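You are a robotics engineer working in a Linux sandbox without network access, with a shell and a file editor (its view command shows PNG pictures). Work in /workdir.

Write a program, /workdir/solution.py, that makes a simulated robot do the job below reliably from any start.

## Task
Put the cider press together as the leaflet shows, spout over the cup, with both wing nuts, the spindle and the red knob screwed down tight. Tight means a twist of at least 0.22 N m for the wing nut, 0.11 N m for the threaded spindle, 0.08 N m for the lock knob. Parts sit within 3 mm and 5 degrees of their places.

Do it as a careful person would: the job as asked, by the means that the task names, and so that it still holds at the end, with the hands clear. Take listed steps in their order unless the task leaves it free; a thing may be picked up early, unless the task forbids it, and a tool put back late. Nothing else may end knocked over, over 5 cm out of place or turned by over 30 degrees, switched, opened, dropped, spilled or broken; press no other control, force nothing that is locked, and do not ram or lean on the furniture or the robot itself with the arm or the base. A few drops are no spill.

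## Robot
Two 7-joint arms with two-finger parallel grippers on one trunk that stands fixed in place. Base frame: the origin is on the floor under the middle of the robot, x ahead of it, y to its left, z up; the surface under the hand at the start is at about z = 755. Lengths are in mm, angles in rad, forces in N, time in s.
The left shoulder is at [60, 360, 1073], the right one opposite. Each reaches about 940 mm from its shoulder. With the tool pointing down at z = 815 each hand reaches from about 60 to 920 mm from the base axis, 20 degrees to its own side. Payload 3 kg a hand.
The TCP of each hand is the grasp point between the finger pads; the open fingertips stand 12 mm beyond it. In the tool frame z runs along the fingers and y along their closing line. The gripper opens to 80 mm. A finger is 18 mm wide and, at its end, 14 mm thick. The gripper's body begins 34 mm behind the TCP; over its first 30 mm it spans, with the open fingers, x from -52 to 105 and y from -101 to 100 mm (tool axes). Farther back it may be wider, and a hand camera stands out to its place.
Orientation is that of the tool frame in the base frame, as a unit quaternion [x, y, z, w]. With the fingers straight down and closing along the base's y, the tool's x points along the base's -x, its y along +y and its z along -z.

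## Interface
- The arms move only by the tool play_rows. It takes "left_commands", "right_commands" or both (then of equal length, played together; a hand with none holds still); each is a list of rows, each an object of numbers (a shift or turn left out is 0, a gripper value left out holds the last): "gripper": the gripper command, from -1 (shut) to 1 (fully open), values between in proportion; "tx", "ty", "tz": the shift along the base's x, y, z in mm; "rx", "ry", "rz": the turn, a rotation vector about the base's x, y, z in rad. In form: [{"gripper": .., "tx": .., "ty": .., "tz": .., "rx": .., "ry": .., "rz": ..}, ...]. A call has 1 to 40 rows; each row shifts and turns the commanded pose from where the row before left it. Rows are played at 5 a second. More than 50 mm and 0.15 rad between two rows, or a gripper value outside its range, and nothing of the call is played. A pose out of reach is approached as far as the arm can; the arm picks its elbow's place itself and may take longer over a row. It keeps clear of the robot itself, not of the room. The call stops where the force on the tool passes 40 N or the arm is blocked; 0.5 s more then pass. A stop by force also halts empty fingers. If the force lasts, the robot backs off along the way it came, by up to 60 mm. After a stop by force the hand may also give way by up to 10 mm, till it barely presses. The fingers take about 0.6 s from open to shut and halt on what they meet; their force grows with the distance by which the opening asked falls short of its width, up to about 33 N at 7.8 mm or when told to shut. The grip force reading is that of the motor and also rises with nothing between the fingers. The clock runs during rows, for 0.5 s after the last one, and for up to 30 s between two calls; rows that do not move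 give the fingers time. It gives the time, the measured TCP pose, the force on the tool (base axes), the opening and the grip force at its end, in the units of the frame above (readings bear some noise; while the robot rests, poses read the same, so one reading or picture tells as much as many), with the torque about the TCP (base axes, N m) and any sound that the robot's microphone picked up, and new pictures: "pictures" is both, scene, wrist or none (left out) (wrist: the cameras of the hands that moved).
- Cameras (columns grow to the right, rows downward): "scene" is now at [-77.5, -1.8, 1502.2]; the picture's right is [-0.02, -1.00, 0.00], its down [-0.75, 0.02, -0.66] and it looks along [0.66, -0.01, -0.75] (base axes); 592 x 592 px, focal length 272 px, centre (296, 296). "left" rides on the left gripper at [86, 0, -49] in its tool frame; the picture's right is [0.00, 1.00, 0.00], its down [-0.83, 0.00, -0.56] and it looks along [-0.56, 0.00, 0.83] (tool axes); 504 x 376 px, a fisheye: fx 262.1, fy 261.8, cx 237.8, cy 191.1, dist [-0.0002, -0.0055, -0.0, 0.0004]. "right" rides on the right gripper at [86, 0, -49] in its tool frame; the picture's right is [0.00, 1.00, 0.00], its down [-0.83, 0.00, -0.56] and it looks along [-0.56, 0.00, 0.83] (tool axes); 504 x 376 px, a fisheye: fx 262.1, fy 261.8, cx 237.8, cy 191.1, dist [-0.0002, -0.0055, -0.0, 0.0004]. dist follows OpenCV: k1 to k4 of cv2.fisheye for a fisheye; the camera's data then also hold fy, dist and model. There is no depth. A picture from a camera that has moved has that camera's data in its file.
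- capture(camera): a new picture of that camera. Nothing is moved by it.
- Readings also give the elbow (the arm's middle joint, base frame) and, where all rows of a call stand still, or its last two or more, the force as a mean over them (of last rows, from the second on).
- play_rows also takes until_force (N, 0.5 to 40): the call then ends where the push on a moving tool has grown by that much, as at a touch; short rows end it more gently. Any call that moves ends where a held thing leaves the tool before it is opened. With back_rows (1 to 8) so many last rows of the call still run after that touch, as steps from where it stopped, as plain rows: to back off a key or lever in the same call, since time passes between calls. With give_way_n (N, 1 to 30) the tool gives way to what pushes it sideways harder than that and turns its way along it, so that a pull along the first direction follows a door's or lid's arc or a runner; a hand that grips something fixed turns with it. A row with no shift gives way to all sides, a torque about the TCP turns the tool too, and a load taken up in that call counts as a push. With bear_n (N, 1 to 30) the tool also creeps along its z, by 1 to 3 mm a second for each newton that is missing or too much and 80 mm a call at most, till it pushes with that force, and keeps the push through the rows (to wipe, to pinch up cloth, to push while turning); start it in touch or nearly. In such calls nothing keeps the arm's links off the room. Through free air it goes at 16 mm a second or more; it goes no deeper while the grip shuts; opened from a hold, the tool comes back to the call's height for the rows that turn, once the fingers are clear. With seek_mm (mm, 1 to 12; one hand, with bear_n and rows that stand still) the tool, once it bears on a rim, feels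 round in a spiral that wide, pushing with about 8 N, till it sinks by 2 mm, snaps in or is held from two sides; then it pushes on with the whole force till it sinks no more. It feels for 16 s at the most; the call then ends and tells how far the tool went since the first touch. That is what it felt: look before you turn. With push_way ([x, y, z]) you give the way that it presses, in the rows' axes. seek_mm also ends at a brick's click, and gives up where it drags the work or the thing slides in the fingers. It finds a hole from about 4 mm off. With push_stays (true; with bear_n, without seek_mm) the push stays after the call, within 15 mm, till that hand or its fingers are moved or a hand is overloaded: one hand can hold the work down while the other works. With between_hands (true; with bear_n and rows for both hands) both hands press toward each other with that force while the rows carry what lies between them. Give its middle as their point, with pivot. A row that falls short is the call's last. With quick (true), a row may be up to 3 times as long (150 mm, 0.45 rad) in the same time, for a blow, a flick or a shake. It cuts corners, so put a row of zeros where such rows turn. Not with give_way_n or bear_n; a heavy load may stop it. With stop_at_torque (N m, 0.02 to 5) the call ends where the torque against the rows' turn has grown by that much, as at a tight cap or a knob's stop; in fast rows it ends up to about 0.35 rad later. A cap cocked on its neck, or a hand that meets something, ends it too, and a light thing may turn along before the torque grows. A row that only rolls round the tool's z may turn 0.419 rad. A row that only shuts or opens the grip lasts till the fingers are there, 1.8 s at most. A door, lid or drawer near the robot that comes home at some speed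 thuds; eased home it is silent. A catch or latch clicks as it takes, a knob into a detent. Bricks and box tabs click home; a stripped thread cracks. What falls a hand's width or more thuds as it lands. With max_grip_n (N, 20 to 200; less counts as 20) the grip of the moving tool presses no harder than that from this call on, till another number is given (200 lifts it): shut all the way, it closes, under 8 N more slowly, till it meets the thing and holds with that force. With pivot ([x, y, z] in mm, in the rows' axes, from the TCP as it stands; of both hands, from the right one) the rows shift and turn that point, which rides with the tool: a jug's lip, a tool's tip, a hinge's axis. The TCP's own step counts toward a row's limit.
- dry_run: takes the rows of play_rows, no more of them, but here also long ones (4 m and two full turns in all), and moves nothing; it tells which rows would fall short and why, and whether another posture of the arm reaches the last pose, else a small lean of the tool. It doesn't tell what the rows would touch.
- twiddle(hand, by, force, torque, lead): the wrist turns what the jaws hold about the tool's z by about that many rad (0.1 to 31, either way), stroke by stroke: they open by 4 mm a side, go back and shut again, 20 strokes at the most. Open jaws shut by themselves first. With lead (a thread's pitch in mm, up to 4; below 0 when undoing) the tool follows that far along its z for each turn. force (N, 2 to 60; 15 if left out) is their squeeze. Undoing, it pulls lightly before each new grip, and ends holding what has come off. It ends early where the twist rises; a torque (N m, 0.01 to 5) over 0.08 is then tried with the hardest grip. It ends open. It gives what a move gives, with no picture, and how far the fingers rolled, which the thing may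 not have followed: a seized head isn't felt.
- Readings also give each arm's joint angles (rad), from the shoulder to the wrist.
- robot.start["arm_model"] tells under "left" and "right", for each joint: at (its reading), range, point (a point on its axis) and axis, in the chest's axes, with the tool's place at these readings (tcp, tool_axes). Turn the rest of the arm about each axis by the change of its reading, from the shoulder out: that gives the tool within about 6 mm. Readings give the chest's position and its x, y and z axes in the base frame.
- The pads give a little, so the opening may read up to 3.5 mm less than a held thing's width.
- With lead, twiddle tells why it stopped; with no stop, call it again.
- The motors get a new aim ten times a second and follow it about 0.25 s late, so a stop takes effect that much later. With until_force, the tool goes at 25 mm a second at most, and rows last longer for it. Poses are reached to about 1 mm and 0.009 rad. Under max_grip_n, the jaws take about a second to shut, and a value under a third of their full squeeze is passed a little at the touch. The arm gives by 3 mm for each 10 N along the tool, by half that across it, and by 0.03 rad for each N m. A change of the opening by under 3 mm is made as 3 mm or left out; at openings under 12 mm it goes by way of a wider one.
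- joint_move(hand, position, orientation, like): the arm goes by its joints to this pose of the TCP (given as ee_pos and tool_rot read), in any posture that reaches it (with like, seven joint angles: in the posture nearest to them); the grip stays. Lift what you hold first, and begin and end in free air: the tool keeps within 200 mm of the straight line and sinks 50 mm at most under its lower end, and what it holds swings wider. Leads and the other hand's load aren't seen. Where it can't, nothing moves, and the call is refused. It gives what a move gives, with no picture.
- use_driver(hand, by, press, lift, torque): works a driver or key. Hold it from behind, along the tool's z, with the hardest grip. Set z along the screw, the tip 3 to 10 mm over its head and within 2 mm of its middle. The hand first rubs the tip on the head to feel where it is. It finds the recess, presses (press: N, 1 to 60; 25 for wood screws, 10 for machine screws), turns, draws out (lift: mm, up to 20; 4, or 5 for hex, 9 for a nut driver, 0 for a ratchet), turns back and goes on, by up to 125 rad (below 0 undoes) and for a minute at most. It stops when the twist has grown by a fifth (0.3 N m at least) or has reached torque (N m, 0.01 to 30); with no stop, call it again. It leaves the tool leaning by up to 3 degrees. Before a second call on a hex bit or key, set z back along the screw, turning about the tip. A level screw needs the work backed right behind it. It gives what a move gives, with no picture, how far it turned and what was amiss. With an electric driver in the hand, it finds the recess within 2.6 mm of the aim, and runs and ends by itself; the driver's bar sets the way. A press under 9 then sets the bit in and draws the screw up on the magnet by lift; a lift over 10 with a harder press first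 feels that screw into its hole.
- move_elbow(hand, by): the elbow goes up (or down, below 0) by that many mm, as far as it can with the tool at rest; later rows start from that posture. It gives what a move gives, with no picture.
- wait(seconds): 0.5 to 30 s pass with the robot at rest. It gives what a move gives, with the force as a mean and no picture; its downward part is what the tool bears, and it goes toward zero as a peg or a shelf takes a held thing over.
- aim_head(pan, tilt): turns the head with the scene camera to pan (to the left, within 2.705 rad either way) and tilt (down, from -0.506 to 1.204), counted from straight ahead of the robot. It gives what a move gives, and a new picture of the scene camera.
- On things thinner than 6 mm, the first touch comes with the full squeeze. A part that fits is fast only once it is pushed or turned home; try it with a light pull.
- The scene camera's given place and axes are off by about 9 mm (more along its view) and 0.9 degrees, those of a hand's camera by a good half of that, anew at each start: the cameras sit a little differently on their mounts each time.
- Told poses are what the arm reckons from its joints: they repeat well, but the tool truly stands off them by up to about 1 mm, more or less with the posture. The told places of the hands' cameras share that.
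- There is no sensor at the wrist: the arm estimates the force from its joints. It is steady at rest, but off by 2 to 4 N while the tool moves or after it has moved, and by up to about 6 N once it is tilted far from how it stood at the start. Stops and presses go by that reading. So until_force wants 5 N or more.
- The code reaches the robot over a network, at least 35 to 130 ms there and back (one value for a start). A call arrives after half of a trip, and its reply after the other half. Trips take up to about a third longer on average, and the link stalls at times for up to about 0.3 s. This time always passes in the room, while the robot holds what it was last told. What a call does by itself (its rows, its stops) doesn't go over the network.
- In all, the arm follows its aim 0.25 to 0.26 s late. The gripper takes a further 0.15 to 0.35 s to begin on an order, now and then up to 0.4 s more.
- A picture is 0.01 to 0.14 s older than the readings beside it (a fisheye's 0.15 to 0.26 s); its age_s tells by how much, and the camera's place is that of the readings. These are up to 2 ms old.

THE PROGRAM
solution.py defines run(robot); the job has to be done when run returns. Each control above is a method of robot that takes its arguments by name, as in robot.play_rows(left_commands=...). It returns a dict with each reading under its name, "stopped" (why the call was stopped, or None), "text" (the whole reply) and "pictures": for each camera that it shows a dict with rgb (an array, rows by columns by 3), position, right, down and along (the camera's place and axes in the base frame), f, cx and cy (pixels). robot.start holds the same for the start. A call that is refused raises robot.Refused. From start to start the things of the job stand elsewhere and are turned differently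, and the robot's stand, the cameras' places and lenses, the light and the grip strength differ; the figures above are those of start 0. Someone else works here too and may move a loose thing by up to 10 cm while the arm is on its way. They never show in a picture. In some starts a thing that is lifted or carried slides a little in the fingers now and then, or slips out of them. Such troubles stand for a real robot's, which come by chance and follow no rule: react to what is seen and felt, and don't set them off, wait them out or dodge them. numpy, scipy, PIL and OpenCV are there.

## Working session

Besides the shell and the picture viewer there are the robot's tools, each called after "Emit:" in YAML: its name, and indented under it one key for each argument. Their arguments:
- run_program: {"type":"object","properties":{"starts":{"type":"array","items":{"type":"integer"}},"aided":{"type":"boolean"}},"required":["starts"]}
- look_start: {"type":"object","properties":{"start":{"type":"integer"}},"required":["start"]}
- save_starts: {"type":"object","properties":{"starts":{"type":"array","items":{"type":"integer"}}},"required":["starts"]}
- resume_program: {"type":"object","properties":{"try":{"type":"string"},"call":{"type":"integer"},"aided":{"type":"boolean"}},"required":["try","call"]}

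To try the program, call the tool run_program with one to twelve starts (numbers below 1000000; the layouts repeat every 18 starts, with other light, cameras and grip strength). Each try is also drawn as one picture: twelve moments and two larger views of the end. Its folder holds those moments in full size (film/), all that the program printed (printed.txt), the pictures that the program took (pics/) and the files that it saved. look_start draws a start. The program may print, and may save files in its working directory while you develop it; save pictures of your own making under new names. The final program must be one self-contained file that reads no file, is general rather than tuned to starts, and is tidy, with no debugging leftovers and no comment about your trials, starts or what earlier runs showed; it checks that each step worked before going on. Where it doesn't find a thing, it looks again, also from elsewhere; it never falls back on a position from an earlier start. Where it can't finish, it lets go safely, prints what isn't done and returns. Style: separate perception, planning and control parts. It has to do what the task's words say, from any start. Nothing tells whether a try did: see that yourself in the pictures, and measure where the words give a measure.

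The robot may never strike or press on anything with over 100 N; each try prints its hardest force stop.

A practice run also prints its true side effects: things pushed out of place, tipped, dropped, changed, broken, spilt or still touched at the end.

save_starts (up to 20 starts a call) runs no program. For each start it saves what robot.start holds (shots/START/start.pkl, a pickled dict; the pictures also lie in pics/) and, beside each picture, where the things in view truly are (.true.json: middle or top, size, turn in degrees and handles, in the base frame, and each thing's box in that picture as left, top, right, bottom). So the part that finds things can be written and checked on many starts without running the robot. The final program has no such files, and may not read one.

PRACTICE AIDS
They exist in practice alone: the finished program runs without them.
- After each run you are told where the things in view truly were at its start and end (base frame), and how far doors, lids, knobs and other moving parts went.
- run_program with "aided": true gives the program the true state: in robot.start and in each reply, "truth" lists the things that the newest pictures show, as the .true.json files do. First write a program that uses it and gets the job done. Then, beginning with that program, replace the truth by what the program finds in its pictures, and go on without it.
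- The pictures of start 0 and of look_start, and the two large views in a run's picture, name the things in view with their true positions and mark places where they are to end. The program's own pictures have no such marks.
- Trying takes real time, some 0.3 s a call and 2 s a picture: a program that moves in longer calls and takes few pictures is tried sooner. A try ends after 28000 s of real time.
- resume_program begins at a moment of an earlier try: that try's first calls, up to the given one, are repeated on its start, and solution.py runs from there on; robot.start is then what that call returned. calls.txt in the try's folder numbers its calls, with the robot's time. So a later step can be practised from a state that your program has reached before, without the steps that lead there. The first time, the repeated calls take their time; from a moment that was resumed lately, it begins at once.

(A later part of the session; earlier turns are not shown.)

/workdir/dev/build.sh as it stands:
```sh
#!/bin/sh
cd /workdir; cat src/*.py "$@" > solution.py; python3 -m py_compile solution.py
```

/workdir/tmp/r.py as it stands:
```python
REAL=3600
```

```bash
cd /workdir; cat src/e1_hand.py src/e2_bench.py
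```

```text
# ======================================================================================
# Control: one hand's moves, grip and camera
# ======================================================================================

class Setback(Exception):
    """A step did not work out; it may be tried again."""


def ensure(condition, trouble):
    if not condition:
        raise Setback(trouble)


def unhindered(stopped):
    ensure(not stopped, f"a move was stopped: {stopped}")


class Link:
    """The robot and its newest readings."""

    def __init__(self, robot):
        self.robot, self.readings = robot, dict(robot.start)

    def call(self, control, **arguments):
        try:
            reply = getattr(self.robot, control)(**arguments)
        except self.robot.Refused as refusal:
            raise Setback(f"{control} was refused: {refusal}") from None
        self.readings.update(reply)
        return reply


@dataclass
class Load:
    """A part in a hand."""
    name: str
    held: np.ndarray
    width: float
    opening: float  # for letting it go
    for_seat: bool
    lay: np.ndarray  # its pose before it was taken
    tries: int = 0

    @property
    def body(self):
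        return shape_of(self.name), self.held


class Hand:
    """One arm with its gripper and camera. Its poses agree with the places that its camera is told to have."""

    LONGEST_STEP = np.array([0.8, 0.8, 0.8, 0.8, 0.35, 0.8, 2.0])  # in a longer joint move the hand may stray

    def __init__(self, link, side):
        self.link, self.side = link, side
        self.arm = Arm(link.robot.start, side)
        self.mount = Mount()
        self.offset = np.zeros(3)
        self.pictured = self.load = None
        self.parking = self.arm.postures(shift(380, 520 * np.sign(self.arm.shoulder[1]), 1130) @ DOWN)[0][0]
        self.note_camera(Picture(link.robot.start["pictures"][side], self.mount), 1.0)

    def reading(self, what):
        return np.array(self.link.readings[f"{self.side}_{what}"], float)

    @property
    def pose(self):
        if self.pictured is not None:
            return self.pictured
        return pose_of(Rotation.from_quat(self.reading("tool_rot")).as_matrix(), self.reading("ee_pos") + self.offset)

    @property
    def posture(self):
        return self.reading("joint angles")

    @property
    def opening(self):
        return float(self.reading("opening"))

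    @property
    def twist(self):
        """The torque about the upright that resists a clockwise turn."""
        return float(self.reading("wrist_torque")[2])

    @property
    def stroke_left(self):
        """How far the hand may still turn clockwise till a screwing stroke ends."""
        return self.arm.clockwise * (self.arm.stroke_end - self.posture[6])

    @property
    def parked(self):
        return norm(self.pose[:3, 3] - self.arm.tool(self.parking)[:3, 3]) < 20

    def balls(self, posture):
        """Balls (middle, radius) that cover the arm and the hand."""
        hand = carry(self.arm.tool(posture), [(0, -60, -70), (0, 60, -70), (50, 0, -50), (0, 0, -30)])
        return np.r_[np.c_[self.arm.balls(posture), self.arm.BALL_RADII], np.c_[hand, np.full(4, 75.0)]]

    def note_camera(self, picture, weight):
        self.pictured = picture.tool
        self.offset += weight * (self.pictured[:3, 3] - self.reading("ee_pos") - self.offset)

    def act(self, control, **arguments):
        self.pictured = None
        return self.link.call(control, **arguments)

    def rows(self, steps, opening=None, **options):
        """Plays rows of (shift, rotation vector); gives the reason if they were stopped."""
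        rows = [dict(zip(("tx", "ty", "tz", "rx", "ry", "rz"), map(float, step))) for step in steps]
        if opening is not None:
            rows[0]["gripper"] = float(np.clip(2 * opening / WIDE_OPEN - 1, -1, 1))
        for k in range(0, len(rows), 40):
            stopped = self.act("play_rows", **{f"{self.side}_commands": rows[k:k + 40]}, **options)["stopped"]
            if stopped:
                return stopped
        return None

    def line(self, goal, speed=200.0, **options):
        """Moves straight to a pose; gives the reason if it was stopped."""
        step = np.r_[goal[:3, 3] - self.pose[:3, 3], rotation_between(self.pose, goal)]
        count = int(max(norm(step[:3]) / (speed / 5), norm(step[3:]) / 0.13)) + 1
        return self.rows([step / count] * count, **options)

    def slide(self, by, speed=200.0, **options):
        return self.line(moved(self.pose, by), speed, **options)

    def roll(self, angle, sink=0.0, **options):
        """Turns the upright hand clockwise while it sinks a little."""
        count = int(abs(angle) / 0.4) + 1
        return self.rows([(0, 0, -sink / count, 0, 0, -angle / count)] * count, **options)

    def joint_step(self, posture, splits=2):
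        """One move by the joints, halved if it is refused; gives the reason if it was stopped."""
        goal = self.arm.tool(posture)
        try:
            return self.act("joint_move", hand=self.side, position=(goal[:3, 3] - self.offset).tolist(),
                            orientation=Rotation.from_matrix(goal[:3, :3]).as_quat().tolist(),
                            like=posture.tolist())["stopped"]
        except Setback:
            if not splits:
                raise
        return self.joint_step((self.posture + posture) / 2, splits - 1) or self.joint_step(posture, splits - 1)

    def swing(self, posture):
        """Moves all joints evenly to a posture; gives the reason if it was stopped."""
        count = int(np.max(abs(posture - self.posture) / self.LONGEST_STEP)) + 1
        return next(filter(None, map(self.joint_step, np.linspace(self.posture, posture, count + 1)[1:])), None)

    def grip(self, opening, **options):
        return self.rows([np.zeros(6)], opening, **options)

    def rest(self, seconds=0.5):
        self.link.call("wait", seconds=seconds)

    def look(self):
        self.rest()
        picture = Picture(self.link.call("capture", camera=self.side)["pictures"][self.side], self.mount, self.opening)
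        self.note_camera(picture, 0.3)
        return picture


# ======================================================================================
# Control: moving about the bench, and looking for things
# ======================================================================================

class Bench:
    """Both hands, and what is known of the things before them."""

    def __init__(self, robot):
        self.link = Link(robot)
        self.hands = {side: Hand(self.link, side) for side in ("right", "left")}
        self.things = {}
        self.press = ["frame"]  # and the parts that sit on it
        self.press_lost = False
        self.unseen = PRESS_HEIGHT  # over the table; up to it there may be things that have not been found

    def other(self, hand):
        return next(other for other in self.hands.values() if other is not hand)

    @property
    def holder(self):
        """The hand that holds a part, if one does."""
        return next((hand for hand in self.hands.values() if hand.load), None)

    def nearest_hands(self, place):
        return sorted(self.hands.values(), key=lambda hand: norm(hand.arm.shoulder - place) + 40 * hand.parked)

    def room(self, hand, without=None, unseen=0.0):
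        """The hand's room while the other arm is parked."""
        other = self.other(hand)
        things = {name: pose for name, pose in self.things.items() if name != without}
        return Room(hand.arm, things, other.balls(other.parking), max(unseen, self.unseen))

    def stances(self, name):
        return [Stance(hand.side, hand.posture, self.room(hand), self.room(hand, name))
                for hand in self.nearest_hands(self.things[name][:3, 3])]

    def travel(self, hand, posture):
        other = self.other(hand)
        room = Room(hand.arm, self.things, other.balls(other.posture), self.unseen)
        path = plan_path(room, hand.posture, posture, hand.opening, hand.load and hand.load.body)
        if path is None:
            hand.arm.shunned.append(posture)
            raise Setback(f"the {hand.side} arm has no free path")
        for waypoint in path:
            unhindered(hand.swing(waypoint))

    def park(self, hand):
        if not hand.parked:
            self.travel(hand, hand.parking)

    def go(self, hand, posture):
        self.park(self.other(hand))
        self.travel(hand, posture)

    def move_press(self, frame):
        change = frame @ inverse(self.things["frame"])
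        for name in self.press:
            self.things[name] = change @ self.things[name]

    def middle(self, name):
        return carry(self.things[name], shape_of(name).middle)


class Scout:
    """Takes the cameras to where they can see, and keeps the bench's knowledge up to date."""

    SEARCH_ORDER = ("pan", "beam", "cage", "wheel", "cup", "disc", "strainer", "knob", "spindle", "nut 1", "nut 2")
    STATIONS = [(x, y, 0) for x in (-110, 110) for y in (-380, -190, 0, 190, 380)]

    def __init__(self, bench):
        self.bench, self.things = bench, bench.things

    def look_round(self, target, distance, count, hands=None, earlier=()):
        """Up to `count` pictures of the target points from different sides, by the nearest hand that can."""
        bench, pictures = self.bench, []
        for hand in hands or bench.nearest_hands(target.mean(0)):
            room = bench.room(hand, unseen=75)
            while len(pictures) < count:
                eyes = [picture.eye for picture in (*earlier, *pictures)]
                views = (plan_view(room, hand.posture, target, far, hand.opening, eyes, bodies_of(self.things))
                         for far in (distance, max(distance, 300)))
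                posture = next((view for view in views if view is not None), None)
                if posture is None:
                    break
                bench.go(hand, posture)
                pictures.append(hand.look())
        return pictures

    def find_board(self):
        link = self.bench.link
        for aim in (None, (0, 0.7), (0.45, 0.8), (-0.45, 0.8), (0, 1.05)):
            reply = link.call("aim_head", pan=aim[0], tilt=aim[1]) if aim else link.robot.start
            pictures = [Picture(reply["pictures"]["scene"], Mount())]
            board, contrast = board_contrast(pictures, (650, 0, TABLE_Z + BOARD_THICK), 450, 15,
                                             np.arange(-40, 41, 8) * DEG)
            if contrast > 0.2:
                return board_contrast(pictures, board[:3, 3], 20, 5, yaw_of(board) + np.arange(-5, 6) * DEG)[0]
        raise Setback("the board is not in sight")

    def survey(self):
        """Finds the board and the frame, sets the hands' cameras by them, and finds the loose parts."""
        bench, things, seen = self.bench, self.things, []
        things["board"] = self.find_board()
        for hand in bench.hands.values():
            half, middle = (carry(things["board"], [(-20, y * np.sign(hand.arm.shoulder[1]), 0)]) for y in (200, 0))
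            pictures = self.look_round(half, 370, 3, [hand])
            pictures += self.look_round(middle, 370, 1, [hand], pictures[-1:])
            ensure(len(pictures) > 1, "the board is out of reach")
            hand.mount.error = np.eye(4)
            board, frame = calibrate(pictures, things["board"])
            ensure(frame.sound, "the frame is not in sight")
            things.update(board=board, stands=board, frame=frame.pose)
            seen += pictures
        for name in self.SEARCH_ORDER:
            match = find_part(name, seen, things, things["board"][:3, 3], (240, 500))
            if match:
                things[name] = match.pose
        bench.unseen = 0.0

    def leads(self, name):
        """Places where a part may be: where it was last known, then what a search further afield turns up."""
        stations = [*carry(self.things["board"], self.STATIONS), carry(self.things["frame"], SHOULDER_Z * Z)]
        if name in self.things:
            last = self.bench.middle(name)
            yield last
            stations = [last, *sorted(stations, key=lambda station: norm((station - last)[:2]))]
        for station in stations:
            pictures = self.look_round(station[None], 320, 2)
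            match = pictures and find_part(name, pictures, self.things, station, (170, 170))
            if match:
                self.things[name] = match.pose
                yield self.bench.middle(name)

    def locate(self, name):
        """Measures a loose part, and the things next to it, from close by."""
        shape = shape_of(name)
        for place in self.leads(name):
            for _ in range(2):
                target = place + 0.4 * shape.radius * np.array([X, -X, Y, -Y, Z / 4])
                pictures = self.look_round(target, 150 + 1.1 * shape.radius, 2)
                match = pictures and find_part(name, pictures, self.things, place, (120, 120))
                if not match:
                    break
                self.things[name] = match.pose
                if norm(self.bench.middle(name) - place) < 40:
                    self.renew_neighbours(name, pictures)
                    return
                place = self.bench.middle(name)
        raise Setback(f"the {name} is not to be found")

    def renew_neighbours(self, name, pictures):
        bench, things = self.bench, self.things
        for other in self.SEARCH_ORDER:
            if other == name or other in bench.press or other not in things:
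                continue
            if norm(bench.middle(other) - bench.middle(name)) < shape_of(name).radius + shape_of(other).radius + 45:
                match = track(other, pictures, things, (3, 3, 1, 0.05, 0.05, 0.1))
                if not match.sound and match.seen > 0.25:
                    match = find_part(other, pictures, things, bench.middle(other), (120, 120))
                if match and match.sound:
                    things[other] = match.pose

    def measure_press(self, pictures, at):
        match = track_press(pictures, self.things, self.bench.press, at)
        self.bench.press_lost = match.edges < 0.27
        ensure(not self.bench.press_lost, "the press is not where it was")
        self.bench.move_press(match.pose)

    def find_press(self):
        """Searches for the press from high above, with a hand that is free."""
        bench, things = self.bench, self.things
        place, bench.unseen = things["frame"][:3, 3], PRESS_HEIGHT
        hands = [hand for hand in bench.nearest_hands(place) if not hand.load]
        pictures = self.look_round(place[None] + 60 * Z, 380, 3, hands)
        bench.unseen = 0.0
        ensure(pictures, "the press cannot be looked at")
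        views = [View(picture, SHAPES["frame"], things, bench.press) for picture in pictures]
        match = search_frame(views, things["board"], things["frame"])
        if match.edges > 0.2:
            bench.move_press(match.pose)
        self.measure_press(pictures, things["frame"][:3, 3])

    def measure_load(self, hand):
        """Looks at the part in a hand; gives the picture, in which that part hides what is behind it."""
        load, picture = hand.load, hand.look()
        ensure(still_held(hand), f"the {load.name} has slipped out")
        match = find_held(load.name, picture, self.things, load.held)
        if match.edges > 0.2:
            load.held = inverse(picture.tool) @ match.pose
        picture.blockers.append((shape_of(load.name), picture.tool @ load.held))
        return picture

    def misfit(self, name, pictures, depth):
        """Measures a part that has been put on the press; gives how far it is off its seat in mm and in rad."""
        things, seat = self.things, SEATS[name]
        self.measure_press(pictures, self.bench.middle(name))
        if seat.pitch:  # the thread centres the part: what is in doubt is how far down it is, and how it is turned
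            turns = np.arange(6 if kind_of(name) == "nut" else 1) * 30 * DEG
            changes = [shift(0, 0, depth - down) @ turn(Z, angle)
                       for down in np.linspace(0, seat.travel, 4) for angle in turns]
            match = track(name, pictures, things, (0.7, 0.7, 2, 0.02, 0.02, 0.2), changes)
        else:
            match = track(name, pictures, things, (2, 2, 1, 0.05, 0.05, 0.2))
        if not match.sound:
            return np.inf, np.inf
        things[name] = match.pose
        return off_seat(name, things, depth)

    def is_seated(self, name, hand, depth=0.0):
        """Whether a part sits in its place, `depth` down its thread; in doubt it is also seen from elsewhere."""
        expected, pictures = inverse(self.things["frame"]) @ self.things[name], [hand.look()]
        for more in (0, 2):
            self.things[name] = self.things["frame"] @ expected
            pictures += self.look_round(self.bench.middle(name)[None], 190, more, [hand], pictures)
            distance, angle = self.misfit(name, pictures, depth)
            if distance < (2.8 if more else 2.0) and angle < (6 if more else 4.5) * DEG:
                return True
        return False


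def still_held(hand):
    return hand.opening > max(hand.load.width - 12, 0.45 * hand.load.width)
```

```bash
cd /workdir; printf "REAL=4200\n" > tmp/r.py; sh dev/build.sh dev/log.py tmp/r.py; rm -rf tmp/src_037; cp -r src tmp/src_037; df -h . | tail -1
```

```text
/dev/vda        252G  6.2G   75G   8% /
```

Emit:
run_program:
  starts: [18,19,20,21,23,24,25,27,28,29,31,32]

```text
start 18: the program ran to its end; ended at 1484 s after 1041 calls; force stops 3, the hardest at 40 N; side effects: none; picture: runs/037_start18/film.png
truly, at the start (base frame, mm): enamel juice cup middle [330.0, 145.0, 787.0], turned -90.0 degrees; cup strainer middle [330.0, 235.0, 783.0], turned -90.0 degrees; spouted pan middle [462.0, 190.0, 786.0], turned -90.0 degrees; slatted cage middle [489.0, 345.0, 804.0], turned -167.0 degrees; pressing disc middle [325.0, 338.0, 786.0], turned -95.0 degrees; cross beam middle [520.0, -290.0, 790.0], turned -90.0 degrees; hand wheel middle [420.0, -335.0, 785.0], turned -90.0 degrees; wing nut middle [252.0, -156.0, 763.0], turned -155.0 degrees; wing nut middle [574.0, -369.0, 763.0], turned -176.0 degrees; threaded spindle middle [252.0, -341.0, 766.0], turned -165.0 degrees; lock knob middle [392.0, -192.0, 782.0], turned -88.0 degrees; leaflet middle [770.0, 205.0, 888.0], turned -89.0 degrees; press frame middle [418.0, -20.0, 877.0], turned -90.0 degrees; cider making board middle [415.0, -20.0, 793.0], turned -90.0 degrees; dinner candle middle [1021.0, 349.0, 993.0], turned 65.0 degrees
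truly, at the end (base frame, mm): enamel juice cup middle [360.0, -19.0, 799.0], turned 147.0 degrees; cup strainer middle [362.0, -19.0, 815.0], turned 122.0 degrees; spouted pan middle [437.0, -20.0, 842.0], turned -90.0 degrees; slatted cage middle [451.0, -20.0, 877.0], turned -127.0 degrees; pressing disc middle [451.0, -19.0, 911.0], turned -66.0 degrees; cross beam middle [451.0, -19.0, 972.0], turned -91.0 degrees; hand wheel middle [451.0, -19.0, 1016.0], turned -105.0 degrees; wing nut middle [451.0, 80.0, 989.0], turned 104.0 degrees; wing nut middle [449.0, -120.0, 989.0], turned 134.0 degrees; threaded spindle middle [451.0, -19.0, 980.0], turned -9.0 degrees; lock knob middle [451.0, -19.0, 1038.0], turned -32.0 degrees
217 a move was stopped: stopped in row 4 (left hand): the held thing left the tool; t
290 a move was stopped: stopped (left hand): the held thing left the tool; the comman
313 the fingers met something on the way to the cage.
372 the disc has moved.
628 the fingers missed the nut 1.
1079 the fingers met something on the way to the spindle.
1114 joint_move was refused: it found no way there; nothing moved.
The press is put together.
sim 1484 real 3015 cpu 190

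start 19: the program ran to its end; ended at 1550 s after 972 calls; force stops 1, the hardest at 40 N; side effects: none; picture: runs/037_start19/film.png
truly, at the start (base frame, mm): enamel juice cup middle [563.0, 58.0, 787.0], turned 149.0 degrees; cup strainer middle [580.0, 135.0, 783.0], turned -90.0 degrees; spouted pan middle [712.0, 90.0, 786.0], turned -90.0 degrees; slatted cage middle [736.0, 234.0, 804.0], turned -49.0 degrees; pressing disc middle [563.0, 296.0, 782.0], turned 116.0 degrees; cross beam middle [770.0, -390.0, 790.0], turned -90.0 degrees; hand wheel middle [670.0, -435.0, 785.0], turned -90.0 degrees; wing nut middle [564.0, -282.0, 775.0], turned -153.0 degrees; wing nut middle [517.0, -183.0, 764.0], turned 4.0 degrees; threaded spindle middle [486.0, -265.0, 766.0], turned -178.0 degrees; lock knob middle [489.0, -328.0, 770.0], turned 129.0 degrees; press frame middle [668.0, -120.0, 877.0], turned -90.0 degrees; cider making board middle [665.0, -120.0, 793.0], turned -90.0 degrees
truly, at the end (base frame, mm): enamel juice cup middle [611.0, -114.0, 799.0], turned 145.0 degrees; cup strainer middle [613.0, -114.0, 815.0], turned -107.0 degrees; spouted pan middle [687.0, -120.0, 842.0], turned -95.0 degrees; slatted cage middle [701.0, -121.0, 877.0], turned -140.0 degrees; pressing disc middle [702.0, -120.0, 911.0], turned -35.0 degrees; cross beam middle [699.0, -122.0, 972.0], turned -95.0 degrees; hand wheel middle [699.0, -122.0, 1016.0], turned -80.0 degrees; wing nut middle [709.0, -22.0, 989.0], turned 38.0 degrees; wing nut middle [691.0, -221.0, 989.0], turned 65.0 degrees; threaded spindle middle [699.0, -122.0, 980.0], turned 168.0 degrees; lock knob middle [699.0, -122.0, 1038.0], turned 162.0 degrees
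1003 the spindle does not draw tight.
The press is put together.
sim 1550 real 3256 cpu 145

start 20: the program ran to its end; ended at 1121 s after 454 calls; force stops 1, the hardest at 40 N; side effects: none; picture: runs/037_start20/film.png
truly, at the start (base frame, mm): enamel juice cup middle [655.0, 159.0, 787.0], turned -78.0 degrees; cup strainer middle [680.0, 235.0, 783.0], turned -90.0 degrees; spouted pan middle [812.0, 190.0, 786.0], turned -90.0 degrees; slatted cage middle [861.0, 327.0, 804.0], turned -87.0 degrees; pressing disc middle [673.0, 358.0, 786.0], turned -147.0 degrees; cross beam middle [870.0, -290.0, 790.0], turned -90.0 degrees; hand wheel middle [770.0, -335.0, 785.0], turned -90.0 degrees; wing nut middle [735.0, -212.0, 775.0], turned -17.0 degrees; wing nut middle [578.0, -179.0, 763.0], turned 97.0 degrees; threaded spindle middle [785.0, -205.0, 819.0], turned -90.0 degrees; lock knob middle [613.0, -231.0, 769.0], turned -63.0 degrees; press frame middle [768.0, -20.0, 877.0], turned -90.0 degrees; cider making board middle [765.0, -20.0, 793.0], turned -90.0 degrees
truly, at the end (base frame, mm): enamel juice cup middle [674.0, -35.0, 799.0], turned -89.0 degrees; cup strainer middle [674.0, -35.0, 815.0], turned -106.0 degrees; spouted pan middle [750.0, -32.0, 842.0], turned -87.0 degrees; slatted cage middle [763.0, -31.0, 877.0], turned -72.0 degrees; pressing disc middle [763.0, -31.0, 911.0], turned -67.0 degrees; cross beam middle [861.0, -144.0, 782.0], turned -80.0 degrees; hand wheel middle [770.0, -335.0, 785.0], turned -90.0 degrees; wing nut middle [737.0, -213.0, 775.0], turned -17.0 degrees; wing nut middle [578.0, -179.0, 763.0], turned 97.0 degrees; threaded spindle middle [785.0, -205.0, 819.0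], turned -90.0 degrees; lock knob middle [613.0, -222.0, 769.0], turned -45.0 degrees
119 a move was stopped: stopped in row 3 (left hand): the force on the tool passed it
380 a move was stopped: stopped (right hand): the held thing left the tool; the comma
390 the beam cannot be grasped as it lies.
Not done: beam, nut 1, nut 2, spindle, wheel, knob.
sim 1121 real 2310 cpu 626

start 21: the program ran to its end; ended at 1270 s after 832 calls; force stops 0; side effects: none; picture: runs/037_start21/film.png
truly, at the start (base frame, mm): enamel juice cup middle [630.0, 195.0, 787.0], turned -90.0 degrees; cup strainer middle [630.0, 285.0, 783.0], turned -90.0 degrees; spouted pan middle [762.0, 240.0, 786.0], turned -90.0 degrees; slatted cage middle [758.0, 397.0, 804.0], turned -40.0 degrees; pressing disc middle [591.0, 393.0, 786.0], turned 136.0 degrees; cross beam middle [820.0, -240.0, 790.0], turned -90.0 degrees; hand wheel middle [720.0, -285.0, 785.0], turned -90.0 degrees; wing nut middle [635.0, -143.0, 775.0], turned 152.0 degrees; wing nut middle [569.0, -60.0, 765.0], turned 172.0 degrees; threaded spindle middle [689.0, -159.0, 778.0], turned -177.0 degrees; lock knob middle [557.0, -269.0, 770.0], turned 32.0 degrees; press frame middle [718.0, 30.0, 877.0], turned -90.0 degrees; cider making board middle [715.0, 30.0, 793.0], turned -90.0 degrees
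truly, at the end (base frame, mm): enamel juice cup middle [660.0, 24.0, 799.0], turned -105.0 degrees; cup strainer middle [661.0, 23.0, 815.0], turned -75.0 degrees; spouted pan middle [737.0, 26.0, 842.0], turned -87.0 degrees; slatted cage middle [750.0, 28.0, 877.0], turned -108.0 degrees; pressing disc middle [751.0, 28.0, 911.0], turned 137.0 degrees; cross beam middle [750.0, 26.0, 972.0], turned 93.0 degrees; hand wheel middle [750.0, 27.0, 1016.0], turned 4.0 degrees; wing nut middle [745.0, 127.0, 989.0], turned 91.0 degrees; wing nut middle [754.0, -73.0, 989.0], turned 74.0 degrees; threaded spindle middle [750.0, 26.0, 980.0], turned -179.0 degrees; lock knob middle [750.0, 26.0, 1038.0], turned -92.0 degrees
462 the nut 1 is not in its place.
926 joint_move was refused: it found no way there; nothing moved.
The press is put together.
sim 1270 real 2719 cpu 171

start 23: the program ran to its end; ended at 1757 s after 1096 calls; force stops 0; side effects: none; picture: runs/037_start23/film.png
truly, at the start (base frame, mm): enamel juice cup middle [654.0, 198.0, 787.0], turned -78.0 degrees; cup strainer middle [680.0, 285.0, 783.0], turned -90.0 degrees; spouted pan middle [812.0, 240.0, 786.0], turned -90.0 degrees; slatted cage middle [866.0, 376.0, 804.0], turned -69.0 degrees; pressing disc middle [685.0, 419.0, 786.0], turned 88.0 degrees; cross beam middle [870.0, -240.0, 790.0], turned -90.0 degrees; hand wheel middle [770.0, -285.0, 785.0], turned -90.0 degrees; wing nut middle [649.0, -134.0, 775.0], turned -101.0 degrees; wing nut middle [581.0, -233.0, 763.0], turned -100.0 degrees; threaded spindle middle [765.0, -153.0, 782.0], turned -162.0 degrees; lock knob middle [670.0, -260.0, 782.0], turned -90.0 degrees; press frame middle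 [768.0, 30.0, 877.0], turned -90.0 degrees; cider making board middle [765.0, 30.0, 793.0], turned -90.0 degrees
truly, at the end (base frame, mm): enamel juice cup middle [672.0, 49.0, 799.0], turned -67.0 degrees; cup strainer middle [673.0, 49.0, 815.0], turned -47.0 degrees; spouted pan middle [747.0, 46.0, 842.0], turned -92.0 degrees; slatted cage middle [759.0, 45.0, 877.0], turned -56.0 degrees; pressing disc middle [759.0, 45.0, 911.0], turned 87.0 degrees; cross beam middle [759.0, 45.0, 972.0], turned 87.0 degrees; hand wheel middle [759.0, 45.0, 1016.0], turned 28.0 degrees; wing nut middle [756.0, -55.0, 989.0], turned 162.0 degrees; wing nut middle [764.0, 145.0, 989.0], turned 40.0 degrees; threaded spindle middle [759.0, 45.0, 981.0], turned -168.0 degrees; lock knob middle [665.0, -29.0, 782.0], turned -27.0 degrees
232 a move was stopped: stopped in row 4 (left hand): the held thing left the tool; t
451 a move was stopped: stopped (right hand): the held thing left the tool; the comma
495 the fingers missed the nut 1.
Not done: knob.
sim 1757 real 3431 cpu 394

start 24: the program ran to its end; ended at 1469 s after 955 calls; force stops 0; side effects: none; picture: runs/037_start24/film.png
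truly, at the start (base frame, mm): enamel juice cup middle [630.0, 45.0, 787.0], turned -90.0 degrees; cup strainer middle [630.0, 135.0, 783.0], turned -90.0 degrees; spouted pan middle [762.0, 90.0, 786.0], turned -90.0 degrees; slatted cage middle [799.0, 247.0, 804.0], turned 161.0 degrees; pressing disc middle [563.0, 270.0, 782.0], turned 78.0 degrees; cross beam middle [820.0, -390.0, 790.0], turned -90.0 degrees; hand wheel middle [720.0, -435.0, 785.0], turned -90.0 degrees; wing nut middle [593.0, -265.0, 775.0], turned -70.0 degrees; wing nut middle [687.0, -274.0, 775.0], turned 101.0 degrees; threaded spindle middle [727.0, -278.0, 778.0], turned -173.0 degrees; lock knob middle [557.0, -174.0, 770.0], turned -174.0 degrees; press frame middle [718.0, -120.0, 877.0], turned -90.0 degrees; cider making board middle [715.0, -120.0, 793.0], turned -90.0 degrees
truly, at the end (base frame, mm): enamel juice cup middle [662.0, -120.0, 799.0], turned -78.0 degrees; cup strainer middle [663.0, -120.0, 815.0], turned -119.0 degrees; spouted pan middle [738.0, -120.0, 842.0], turned -91.0 degrees; slatted cage middle [752.0, -120.0, 877.0], turned 152.0 degrees; pressing disc middle [753.0, -120.0, 911.0], turned -155.0 degrees; cross beam middle [751.0, -121.0, 972.0], turned -91.0 degrees; hand wheel middle [752.0, -122.0, 1016.0], turned -58.0 degrees; wing nut middle [750.0, -221.0, 989.0], turned 85.0 degrees; wing nut middle [751.0, -21.0, 989.0], turned 76.0 degrees; threaded spindle middle [751.0, -121.0, 980.0], turned -174.0 degrees; lock knob middle [751.0, -121.0, 1038.0], turned -139.0 degrees
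196 a move was stopped: stopped in row 4 (left hand): the held thing left the tool; t
420 a move was stopped: stopped in row 4 (right hand): the held thing left the tool; 
The press is put together.
sim 1469 real 3031 cpu 234

start 25: the program ran to its end; ended at 1084 s after 754 calls; force stops 0; side effects: none; picture: runs/037_start25/film.png
truly, at the start (base frame, mm): enamel juice cup middle [580.0, 145.0, 787.0], turned -90.0 degrees; cup strainer middle [513.0, 240.0, 769.0], turned -12.0 degrees; spouted pan middle [712.0, 190.0, 786.0], turned -90.0 degrees; slatted cage middle [752.0, 335.0, 804.0], turned 163.0 degrees; pressing disc middle [604.0, 347.0, 786.0], turned -128.0 degrees; cross beam middle [770.0, -290.0, 790.0], turned -90.0 degrees; hand wheel middle [670.0, -335.0, 785.0], turned -90.0 degrees; wing nut middle [496.0, -112.0, 763.0], turned -13.0 degrees; wing nut middle [543.0, -185.0, 775.0], turned -172.0 degrees; threaded spindle middle [590.0, -212.0, 778.0], turned 112.0 degrees; lock knob middle [510.0, -253.0, 770.0], turned 44.0 degrees; press frame middle [668.0, -20.0, 877.0], turned -90.0 degrees; cider making board middle [665.0, -20.0, 793.0], turned -90.0 degrees
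truly, at the end (base frame, mm): enamel juice cup middle [611.0, -19.0, 799.0], turned -105.0 degrees; cup strainer middle [612.0, -19.0, 815.0], turned -12.0 degrees; spouted pan middle [687.0, -20.0, 842.0], turned -90.0 degrees; slatted cage middle [702.0, -20.0, 877.0], turned -153.0 degrees; pressing disc middle [702.0, -20.0, 911.0], turned -36.0 degrees; cross beam middle [701.0, -20.0, 972.0], turned -90.0 degrees; hand wheel middle [701.0, -20.0, 1016.0], turned -149.0 degrees; wing nut middle [701.0, 80.0, 989.0], turned 25.0 degrees; wing nut middle [699.0, -120.0, 989.0], turned 150.0 degrees; threaded spindle middle [701.0, -20.0, 980.0], turned 160.0 degrees; lock knob middle [701.0, -20.0, 1038.0], turned 120.0 degrees
949 the knob has moved.
The press is put together.
sim 1084 real 2354 cpu 129

start 27: the program ran to its end; ended at 2135 s after 1274 calls; force stops 0; side effects: none; picture: runs/037_start27/film.png
truly, at the start (base frame, mm): enamel juice cup middle [680.0, 145.0, 787.0], turned -90.0 degrees; cup strainer middle [680.0, 235.0, 783.0], turned -90.0 degrees; spouted pan middle [812.0, 190.0, 786.0], turned -90.0 degrees; slatted cage middle [868.0, 348.0, 804.0], turned -64.0 degrees; pressing disc middle [678.0, 324.0, 786.0], turned -176.0 degrees; cross beam middle [870.0, -290.0, 790.0], turned -90.0 degrees; hand wheel middle [770.0, -335.0, 785.0], turned -90.0 degrees; wing nut middle [619.0, -120.0, 765.0], turned -172.0 degrees; wing nut middle [580.0, -278.0, 763.0], turned 117.0 degrees; threaded spindle middle [715.0, -198.0, 778.0], turned 127.0 degrees; lock knob middle [820.0, -200.0, 782.0], turned 154.0 degrees; press frame middle [768.0, -20.0, 877.0], turned -90.0 degrees; cider making board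 middle [765.0, -20.0, 793.0], turned -90.0 degrees
truly, at the end (base frame, mm): enamel juice cup middle [676.0, -38.0, 799.0], turned -65.0 degrees; cup strainer middle [677.0, -39.0, 815.0], turned 172.0 degrees; spouted pan middle [753.0, -32.0, 842.0], turned -86.0 degrees; slatted cage middle [766.0, -31.0, 877.0], turned -41.0 degrees; pressing disc middle [767.0, -31.0, 911.0], turned 72.0 degrees; cross beam middle [766.0, -32.0, 972.0], turned -86.0 degrees; hand wheel middle [766.0, -33.0, 1016.0], turned -52.0 degrees; wing nut middle [772.0, -131.0, 989.0], turned -175.0 degrees; wing nut middle [758.0, 68.0, 989.0], turned 32.0 degrees; threaded spindle middle [766.0, -32.0, 981.0], turned 126.0 degrees; lock knob middle [666.0, 124.0, 782.0], turned -86.0 degrees
155 the cup has moved.
506 a move was stopped: stopped in row 4 (left hand): the held thing left the tool; t
602 the nut 1 is not in its place.
1474 the knob has moved.
1483 the knob cannot be grasped as it lies.
2121 the knob cannot be seated as it is held.
Not done: knob.
sim 2135 real 4027 cpu 616

start 28: the program ran to its end; ended at 1289 s after 810 calls; force stops 0; side effects: none; picture: runs/037_start28/film.png
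truly, at the start (base frame, mm): enamel juice cup middle [654.0, 251.0, 787.0], turned -152.0 degrees; cup strainer middle [680.0, 335.0, 783.0], turned -90.0 degrees; spouted pan middle [812.0, 290.0, 786.0], turned -90.0 degrees; slatted cage middle [857.0, 433.0, 804.0], turned -57.0 degrees; pressing disc middle [658.0, 497.0, 782.0], turned -59.0 degrees; cross beam middle [870.0, -190.0, 790.0], turned -90.0 degrees; hand wheel middle [770.0, -235.0, 785.0], turned -90.0 degrees; wing nut middle [680.0, -40.0, 778.0], turned -90.0 degrees; wing nut middle [597.0, -36.0, 763.0], turned 173.0 degrees; threaded spindle middle [626.0, -113.0, 772.0], turned 160.0 degrees; lock knob middle [604.0, -181.0, 770.0], turned 28.0 degrees
truly, at the end (base frame, mm): enamel juice cup middle [678.0, 93.0, 799.0], turned -125.0 degrees; cup strainer middle [679.0, 92.0, 815.0], turned -35.0 degrees; spouted pan middle [754.0, 89.0, 842.0], turned -92.0 degrees; slatted cage middle [766.0, 89.0, 877.0], turned -42.0 degrees; pressing disc middle [765.0, 88.0, 911.0], turned -104.0 degrees; cross beam middle [767.0, 88.0, 972.0], turned -92.0 degrees; hand wheel middle [767.0, 88.0, 1016.0], turned -3.0 degrees; wing nut middle [771.0, 189.0, 989.0], turned -123.0 degrees; wing nut middle [763.0, -11.0, 989.0], turned 101.0 degrees; threaded spindle middle [767.0, 88.0, 980.0], turned 151.0 degrees; lock knob middle [767.0, 88.0, 1038.0], turned -73.0 degrees
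472 the nut 1 is out of reach for screwing.
720 the nut 2 is not in its place.
The press is put together.
sim 1289 real 2661 cpu 149

start 29: the program ran to its end; ended at 1271 s after 847 calls; force stops 1, the hardest at 40 N; side effects: none; picture: runs/037_start29/film.png
truly, at the start (base frame, mm): enamel juice cup middle [530.0, 145.0, 787.0], turned -90.0 degrees; cup strainer middle [456.0, 232.0, 768.0], turned 171.0 degrees; spouted pan middle [662.0, 190.0, 786.0], turned -90.0 degrees; slatted cage middle [699.0, 358.0, 804.0], turned 153.0 degrees; pressing disc middle [473.0, 368.0, 785.0], turned 31.0 degrees; cross beam middle [720.0, -290.0, 790.0], turned -90.0 degrees; hand wheel middle [620.0, -335.0, 785.0], turned -90.0 degrees; wing nut middle [453.0, -199.0, 763.0], turned -133.0 degrees; wing nut middle [438.0, -262.0, 763.0], turned 154.0 degrees; threaded spindle middle [580.0, -187.0, 778.0], turned 101.0 degrees; lock knob middle [484.0, -143.0, 782.0], turned -1.0 degrees; press frame middle [618.0, -20.0, 877.0], turned -90.0 degrees; cider making board middle [615.0, -20.0, 793.0], turned -90.0 degrees; leaflet middle [940.0, 232.0, 888.0], turned -87.0 degrees
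truly, at the end (base frame, mm): enamel juice cup middle [561.0, -20.0, 799.0], turned -103.0 degrees; cup strainer middle [561.0, -20.0, 815.0], turned 22.0 degrees; spouted pan middle [637.0, -20.0, 842.0], turned -90.0 degrees; slatted cage middle [651.0, -20.0, 877.0], turned 79.0 degrees; pressing disc middle [651.0, -20.0, 911.0], turned -90.0 degrees; cross beam middle [651.0, -20.0, 972.0], turned -90.0 degrees; hand wheel middle [650.0, -19.0, 1016.0], turned -52.0 degrees; wing nut middle [650.0, 80.0, 989.0], turned -44.0 degrees; wing nut middle [649.0, -120.0, 989.0], turned 65.0 degrees; threaded spindle middle [651.0, -20.0, 980.0], turned -158.0 degrees; lock knob middle [651.0, -20.0, 1038.0], turned 25.0 degrees
488 a move was stopped: stopped (left hand): the held thing left the tool; the comman
The press is put together.
sim 1271 real 2691 cpu 152

start 31: the program ran to its end; ended at 1131 s after 775 calls; force stops 0; side effects: none; picture: runs/037_start31/film.png
truly, at the start (base frame, mm): enamel juice cup middle [630.0, 195.0, 787.0], turned -90.0 degrees; cup strainer middle [555.0, 290.0, 768.0], turned 112.0 degrees; spouted pan middle [762.0, 240.0, 786.0], turned -90.0 degrees; slatted cage middle [814.0, 416.0, 804.0], turned 176.0 degrees; pressing disc middle [592.0, 419.0, 786.0], turned 176.0 degrees; cross beam middle [820.0, -240.0, 790.0], turned -90.0 degrees; hand wheel middle [720.0, -285.0, 785.0], turned -90.0 degrees; wing nut middle [536.0, -38.0, 763.0], turned -123.0 degrees; wing nut middle [776.0, -130.0, 775.0], turned 92.0 degrees; threaded spindle middle [703.0, -127.0, 778.0], turned -11.0 degrees; lock knob middle [537.0, -150.0, 770.0], turned -54.0 degrees; press frame middle [718.0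, 30.0, 877.0], turned -90.0 degrees; cider making board middle [715.0, 30.0, 793.0], turned -90.0 degrees
truly, at the end (base frame, mm): enamel juice cup middle [661.0, 30.0, 799.0], turned -102.0 degrees; cup strainer middle [660.0, 30.0, 815.0], turned 77.0 degrees; spouted pan middle [737.0, 29.0, 842.0], turned -89.0 degrees; slatted cage middle [597.0, 467.0, 46.0], turned -108.0 degrees; pressing disc middle [592.0, 419.0, 786.0], turned 176.0 degrees; cross beam middle [820.0, -240.0, 790.0], turned -90.0 degrees; hand wheel middle [720.0, -285.0, 785.0], turned -90.0 degrees; wing nut middle [536.0, -38.0, 763.0], turned -123.0 degrees; wing nut middle [776.0, -128.0, 775.0], turned 92.0 degrees; threaded spindle middle [709.0, -107.0, 778.0], turned 68.0 degrees; lock knob middle [537.0, -150.0, 770.0], turned -54.0 degrees
227 a move was stopped: stopped (left hand): the held thing left the tool; the comman
435 the fingers missed the cage.
570 the cage is not to be found.
Not done: cage, disc, beam, nut 1, nut 2, spindle, wheel, knob.
sim 1131 real 2103 cpu 225

start 32: the program ran to its end; ended at 1280 s after 810 calls; force stops 0; side effects: none; picture: runs/037_start32/film.png
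truly, at the start (base frame, mm): enamel juice cup middle [580.0, 95.0, 787.0], turned -90.0 degrees; cup strainer middle [508.0, 179.0, 769.0], turned 131.0 degrees; spouted pan middle [712.0, 140.0, 786.0], turned -90.0 degrees; slatted cage middle [720.0, 265.0, 804.0], turned -90.0 degrees; pressing disc middle [546.0, 321.0, 786.0], turned -134.0 degrees; cross beam middle [770.0, -340.0, 790.0], turned -90.0 degrees; hand wheel middle [670.0, -385.0, 785.0], turned -90.0 degrees; wing nut middle [537.0, -263.0, 774.0], turned 37.0 degrees; wing nut middle [599.0, -234.0, 775.0], turned 114.0 degrees; threaded spindle middle [717.0, -235.0, 781.0], turned -142.0 degrees; lock knob middle [511.0, -400.0, 770.0], turned -92.0 degrees; press frame middle [668.0, -70.0, 877.0], turned -90.0 degrees; cider making board middle [665.0, -70.0, 793.0], turned -90.0 degrees; leaflet middle [1024.0, 175.0, 888.0], turned -90.0 degrees
truly, at the end (base frame, mm): enamel juice cup middle [611.0, -69.0, 799.0], turned -104.0 degrees; cup strainer middle [612.0, -69.0, 815.0], turned -73.0 degrees; spouted pan middle [687.0, -71.0, 842.0], turned -91.0 degrees; slatted cage middle [701.0, -70.0, 877.0], turned 177.0 degrees; pressing disc middle [702.0, -69.0, 911.0], turned -61.0 degrees; cross beam middle [701.0, -70.0, 972.0], turned -91.0 degrees; hand wheel middle [701.0, -70.0, 1016.0], turned -33.0 degrees; wing nut middle [698.0, -171.0, 989.0], turned 113.0 degrees; wing nut middle [703.0, 29.0, 989.0], turned 51.0 degrees; threaded spindle middle [701.0, -70.0, 980.0], turned -177.0 degrees; lock knob middle [701.0, -70.0, 1038.0], turned -39.0 degrees
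289 the disc has moved.
The press is put together.
sim 1280 real 2695 cpu 165
```

```bash
cd /workdir; cat dev/ov.sh dev/lg.sh; grep -n -E "==|SETBACK|GRASP" runs/037_start31/log.txt | sed -n 1,60p | cut -c1-200
```

```text
#!/bin/sh
# ov.sh run: one line overview
grep -E "== (drag|fetch|seat|screw|lay_down|draw_frame|recover)|   misfit|SETB|GRASP" /workdir/runs/$1/log.txt | sed -e 's/(call \([0-9]*\))/#\1/; s/== //; s/  */ /g; s/\.[0-9] / /; s/.*misfit/m/; s/.*GRASP [a-z]*\( [12]\)\?/G/; s/ out\[\[0.0, 0.0, [0-9.]*\]\]//; s/ [0-9.]*s$//; s/ seat=True//; s/ deg//; s/ mm//' | tr '\n' '|'; echo
#!/bin/sh
# lg.sh run from to [maxlines]: compact log excerpt between two times
awk -v a=$2 -v b=$3 '$1>=a && $1<=b' /workdir/runs/$1/log.txt | grep -v "== aim\|== misfit\|== insert" | sed -e 's/left_mean force.*//; s/right_mean force.*//; s/stopped in row [0-9]* ([a-z]* hand): the force on the tool cha.*/TOUCH/; s/  */ /g; s/\[ /[/g; s/ \]/]/g; s/ [0-9.]*s$//; s/ q7=[-0-9.]*//' | cut -c1-${5:-190} | head -${4:-80}
1:   0.0 == survey (call 0)
31:  51.0 == fetch cup (call 34)
37:  89.7 GRASP cup left seat=True cost3.3 [0 1 0] w50.0 o65.0 out[[0.0, 0.0, 73.0]] 3.5s
47: 106.7 == seat cup (call 53)
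50: 109.5 == aim cup (call 55)
56: 111.7 == aim cup (call 58)
62: 113.8 == aim cup (call 61)
67: 114.8 == insert cup (call 63)
71: 119.7 == misfit cup (call 68)
75: 119.7 == fetch strainer (call 68)
80: 129.9 GRASP strainer left seat=True cost3.0 [0 0 0] w55.4 o70.4 out[[0.0, 0.0, 85.0]] 2.2s
90: 146.4 == seat strainer (call 87)
92: 148.8 == aim strainer (call 88)
98: 151.3 == aim strainer (call 91)
103: 152.4 == insert strainer (call 93)
107: 158.0 == misfit strainer (call 98)
111: 158.0 == fetch pan (call 98)
117: 167.5 GRASP pan left seat=True cost4.4 [   0    1 -153] w3.9 o22.5 out[[0.0, 0.0, 68.0]] 0.5s
127: 182.2 == seat pan (call 118)
131: 186.7 == aim pan (call 121)
137: 189.2 == aim pan (call 124)
143: 191.3 == aim pan (call 127)
149: 193.5 == aim pan (call 130)
155: 195.8 == insert pan (call 133)
159: 200.4 == misfit pan (call 138)
163: 200.4 == fetch cage (call 138)
169: 211.4 GRASP cage left seat=True cost3.2 [0 1 0] w8.5 o26.5 out[[0.0, 0.0, 73.0]] 1.3s
180: 225.1 == seat cage (call 159)
182: 227.4 SETBACK a move was stopped: stopped (left hand): the held thing left the tool; the commanded pose is now the measured one
183: 227.4 == recover (call 160)
185: 229.9 == fetch cage (call 162)
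192: 246.2 GRASP cage left seat=False cost16.3 [ 1.8 23.6 15.   0.  28. ] w73.3 o80.0 out[[0.0, 0.0, 73.0]] 3.8s
203: 265.8 == lay_down cage (call 187)
208: 272.7 == fetch cage (call 191)
213: 280.6 GRASP cage left seat=False cost16.6 [ 1.8 23.6 15.   0.  28. ] w73.3 o80.0 out[[0.0, 0.0, 73.0]] 4.0s
224: 299.6 == lay_down cage (call 211)
229: 305.1 == fetch cage (call 215)
234: 312.8 GRASP cage left seat=False cost17.5 [ 1.8 23.6 45.   0.  28. ] w73.4 o80.0 out[[0.0, 0.0, 73.0]] 4.2s
247: 332.4 == lay_down cage (call 237)
252: 337.8 == fetch cage (call 241)
259: 348.7 GRASP cage left seat=False cost19.4 [ 2.  38.3 30.   0.  28. ] w74.5 o80.0 out[[0.0, 0.0, 73.0]] 4.0s
272: 370.2 == lay_down cage (call 265)
277: 375.5 == fetch cage (call 269)
284: 385.4 GRASP cage left seat=False cost16.7 [ -1.3 -23.6 -15.    0.   28. ] w72.7 o80.0 out[[0.0, 0.0, 73.0]] 4.4s
295: 402.1 == lay_down cage (call 291)
300: 407.4 == fetch cage (call 295)
305: 416.6 GRASP cage left seat=False cost17.6 [ 1.8 23.6 45.   0.  28. ] w73.3 o80.0 out[[0.0, 0.0, 73.0]] 3.8s
316: 435.1 SETBACK the fingers missed the cage
317: 435.1 == recover (call 314)
321: 439.7 == fetch cage (call 318)
372: 569.7 SETBACK the cage is not to be found
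373: 569.7 == recover (call 407)
375: 573.4 == fetch cage (call 409)
426: 706.7 SETBACK the cage is not to be found
427: 706.7 == recover (call 498)
429: 710.6 == fetch cage (call 500)
480: 845.2 SETBACK the cage is not to be found
481: 845.2 == recover (call 589)
483: 849.2 == fetch cage (call 591)
534: 983.7 SETBACK the cage is not to be found
```

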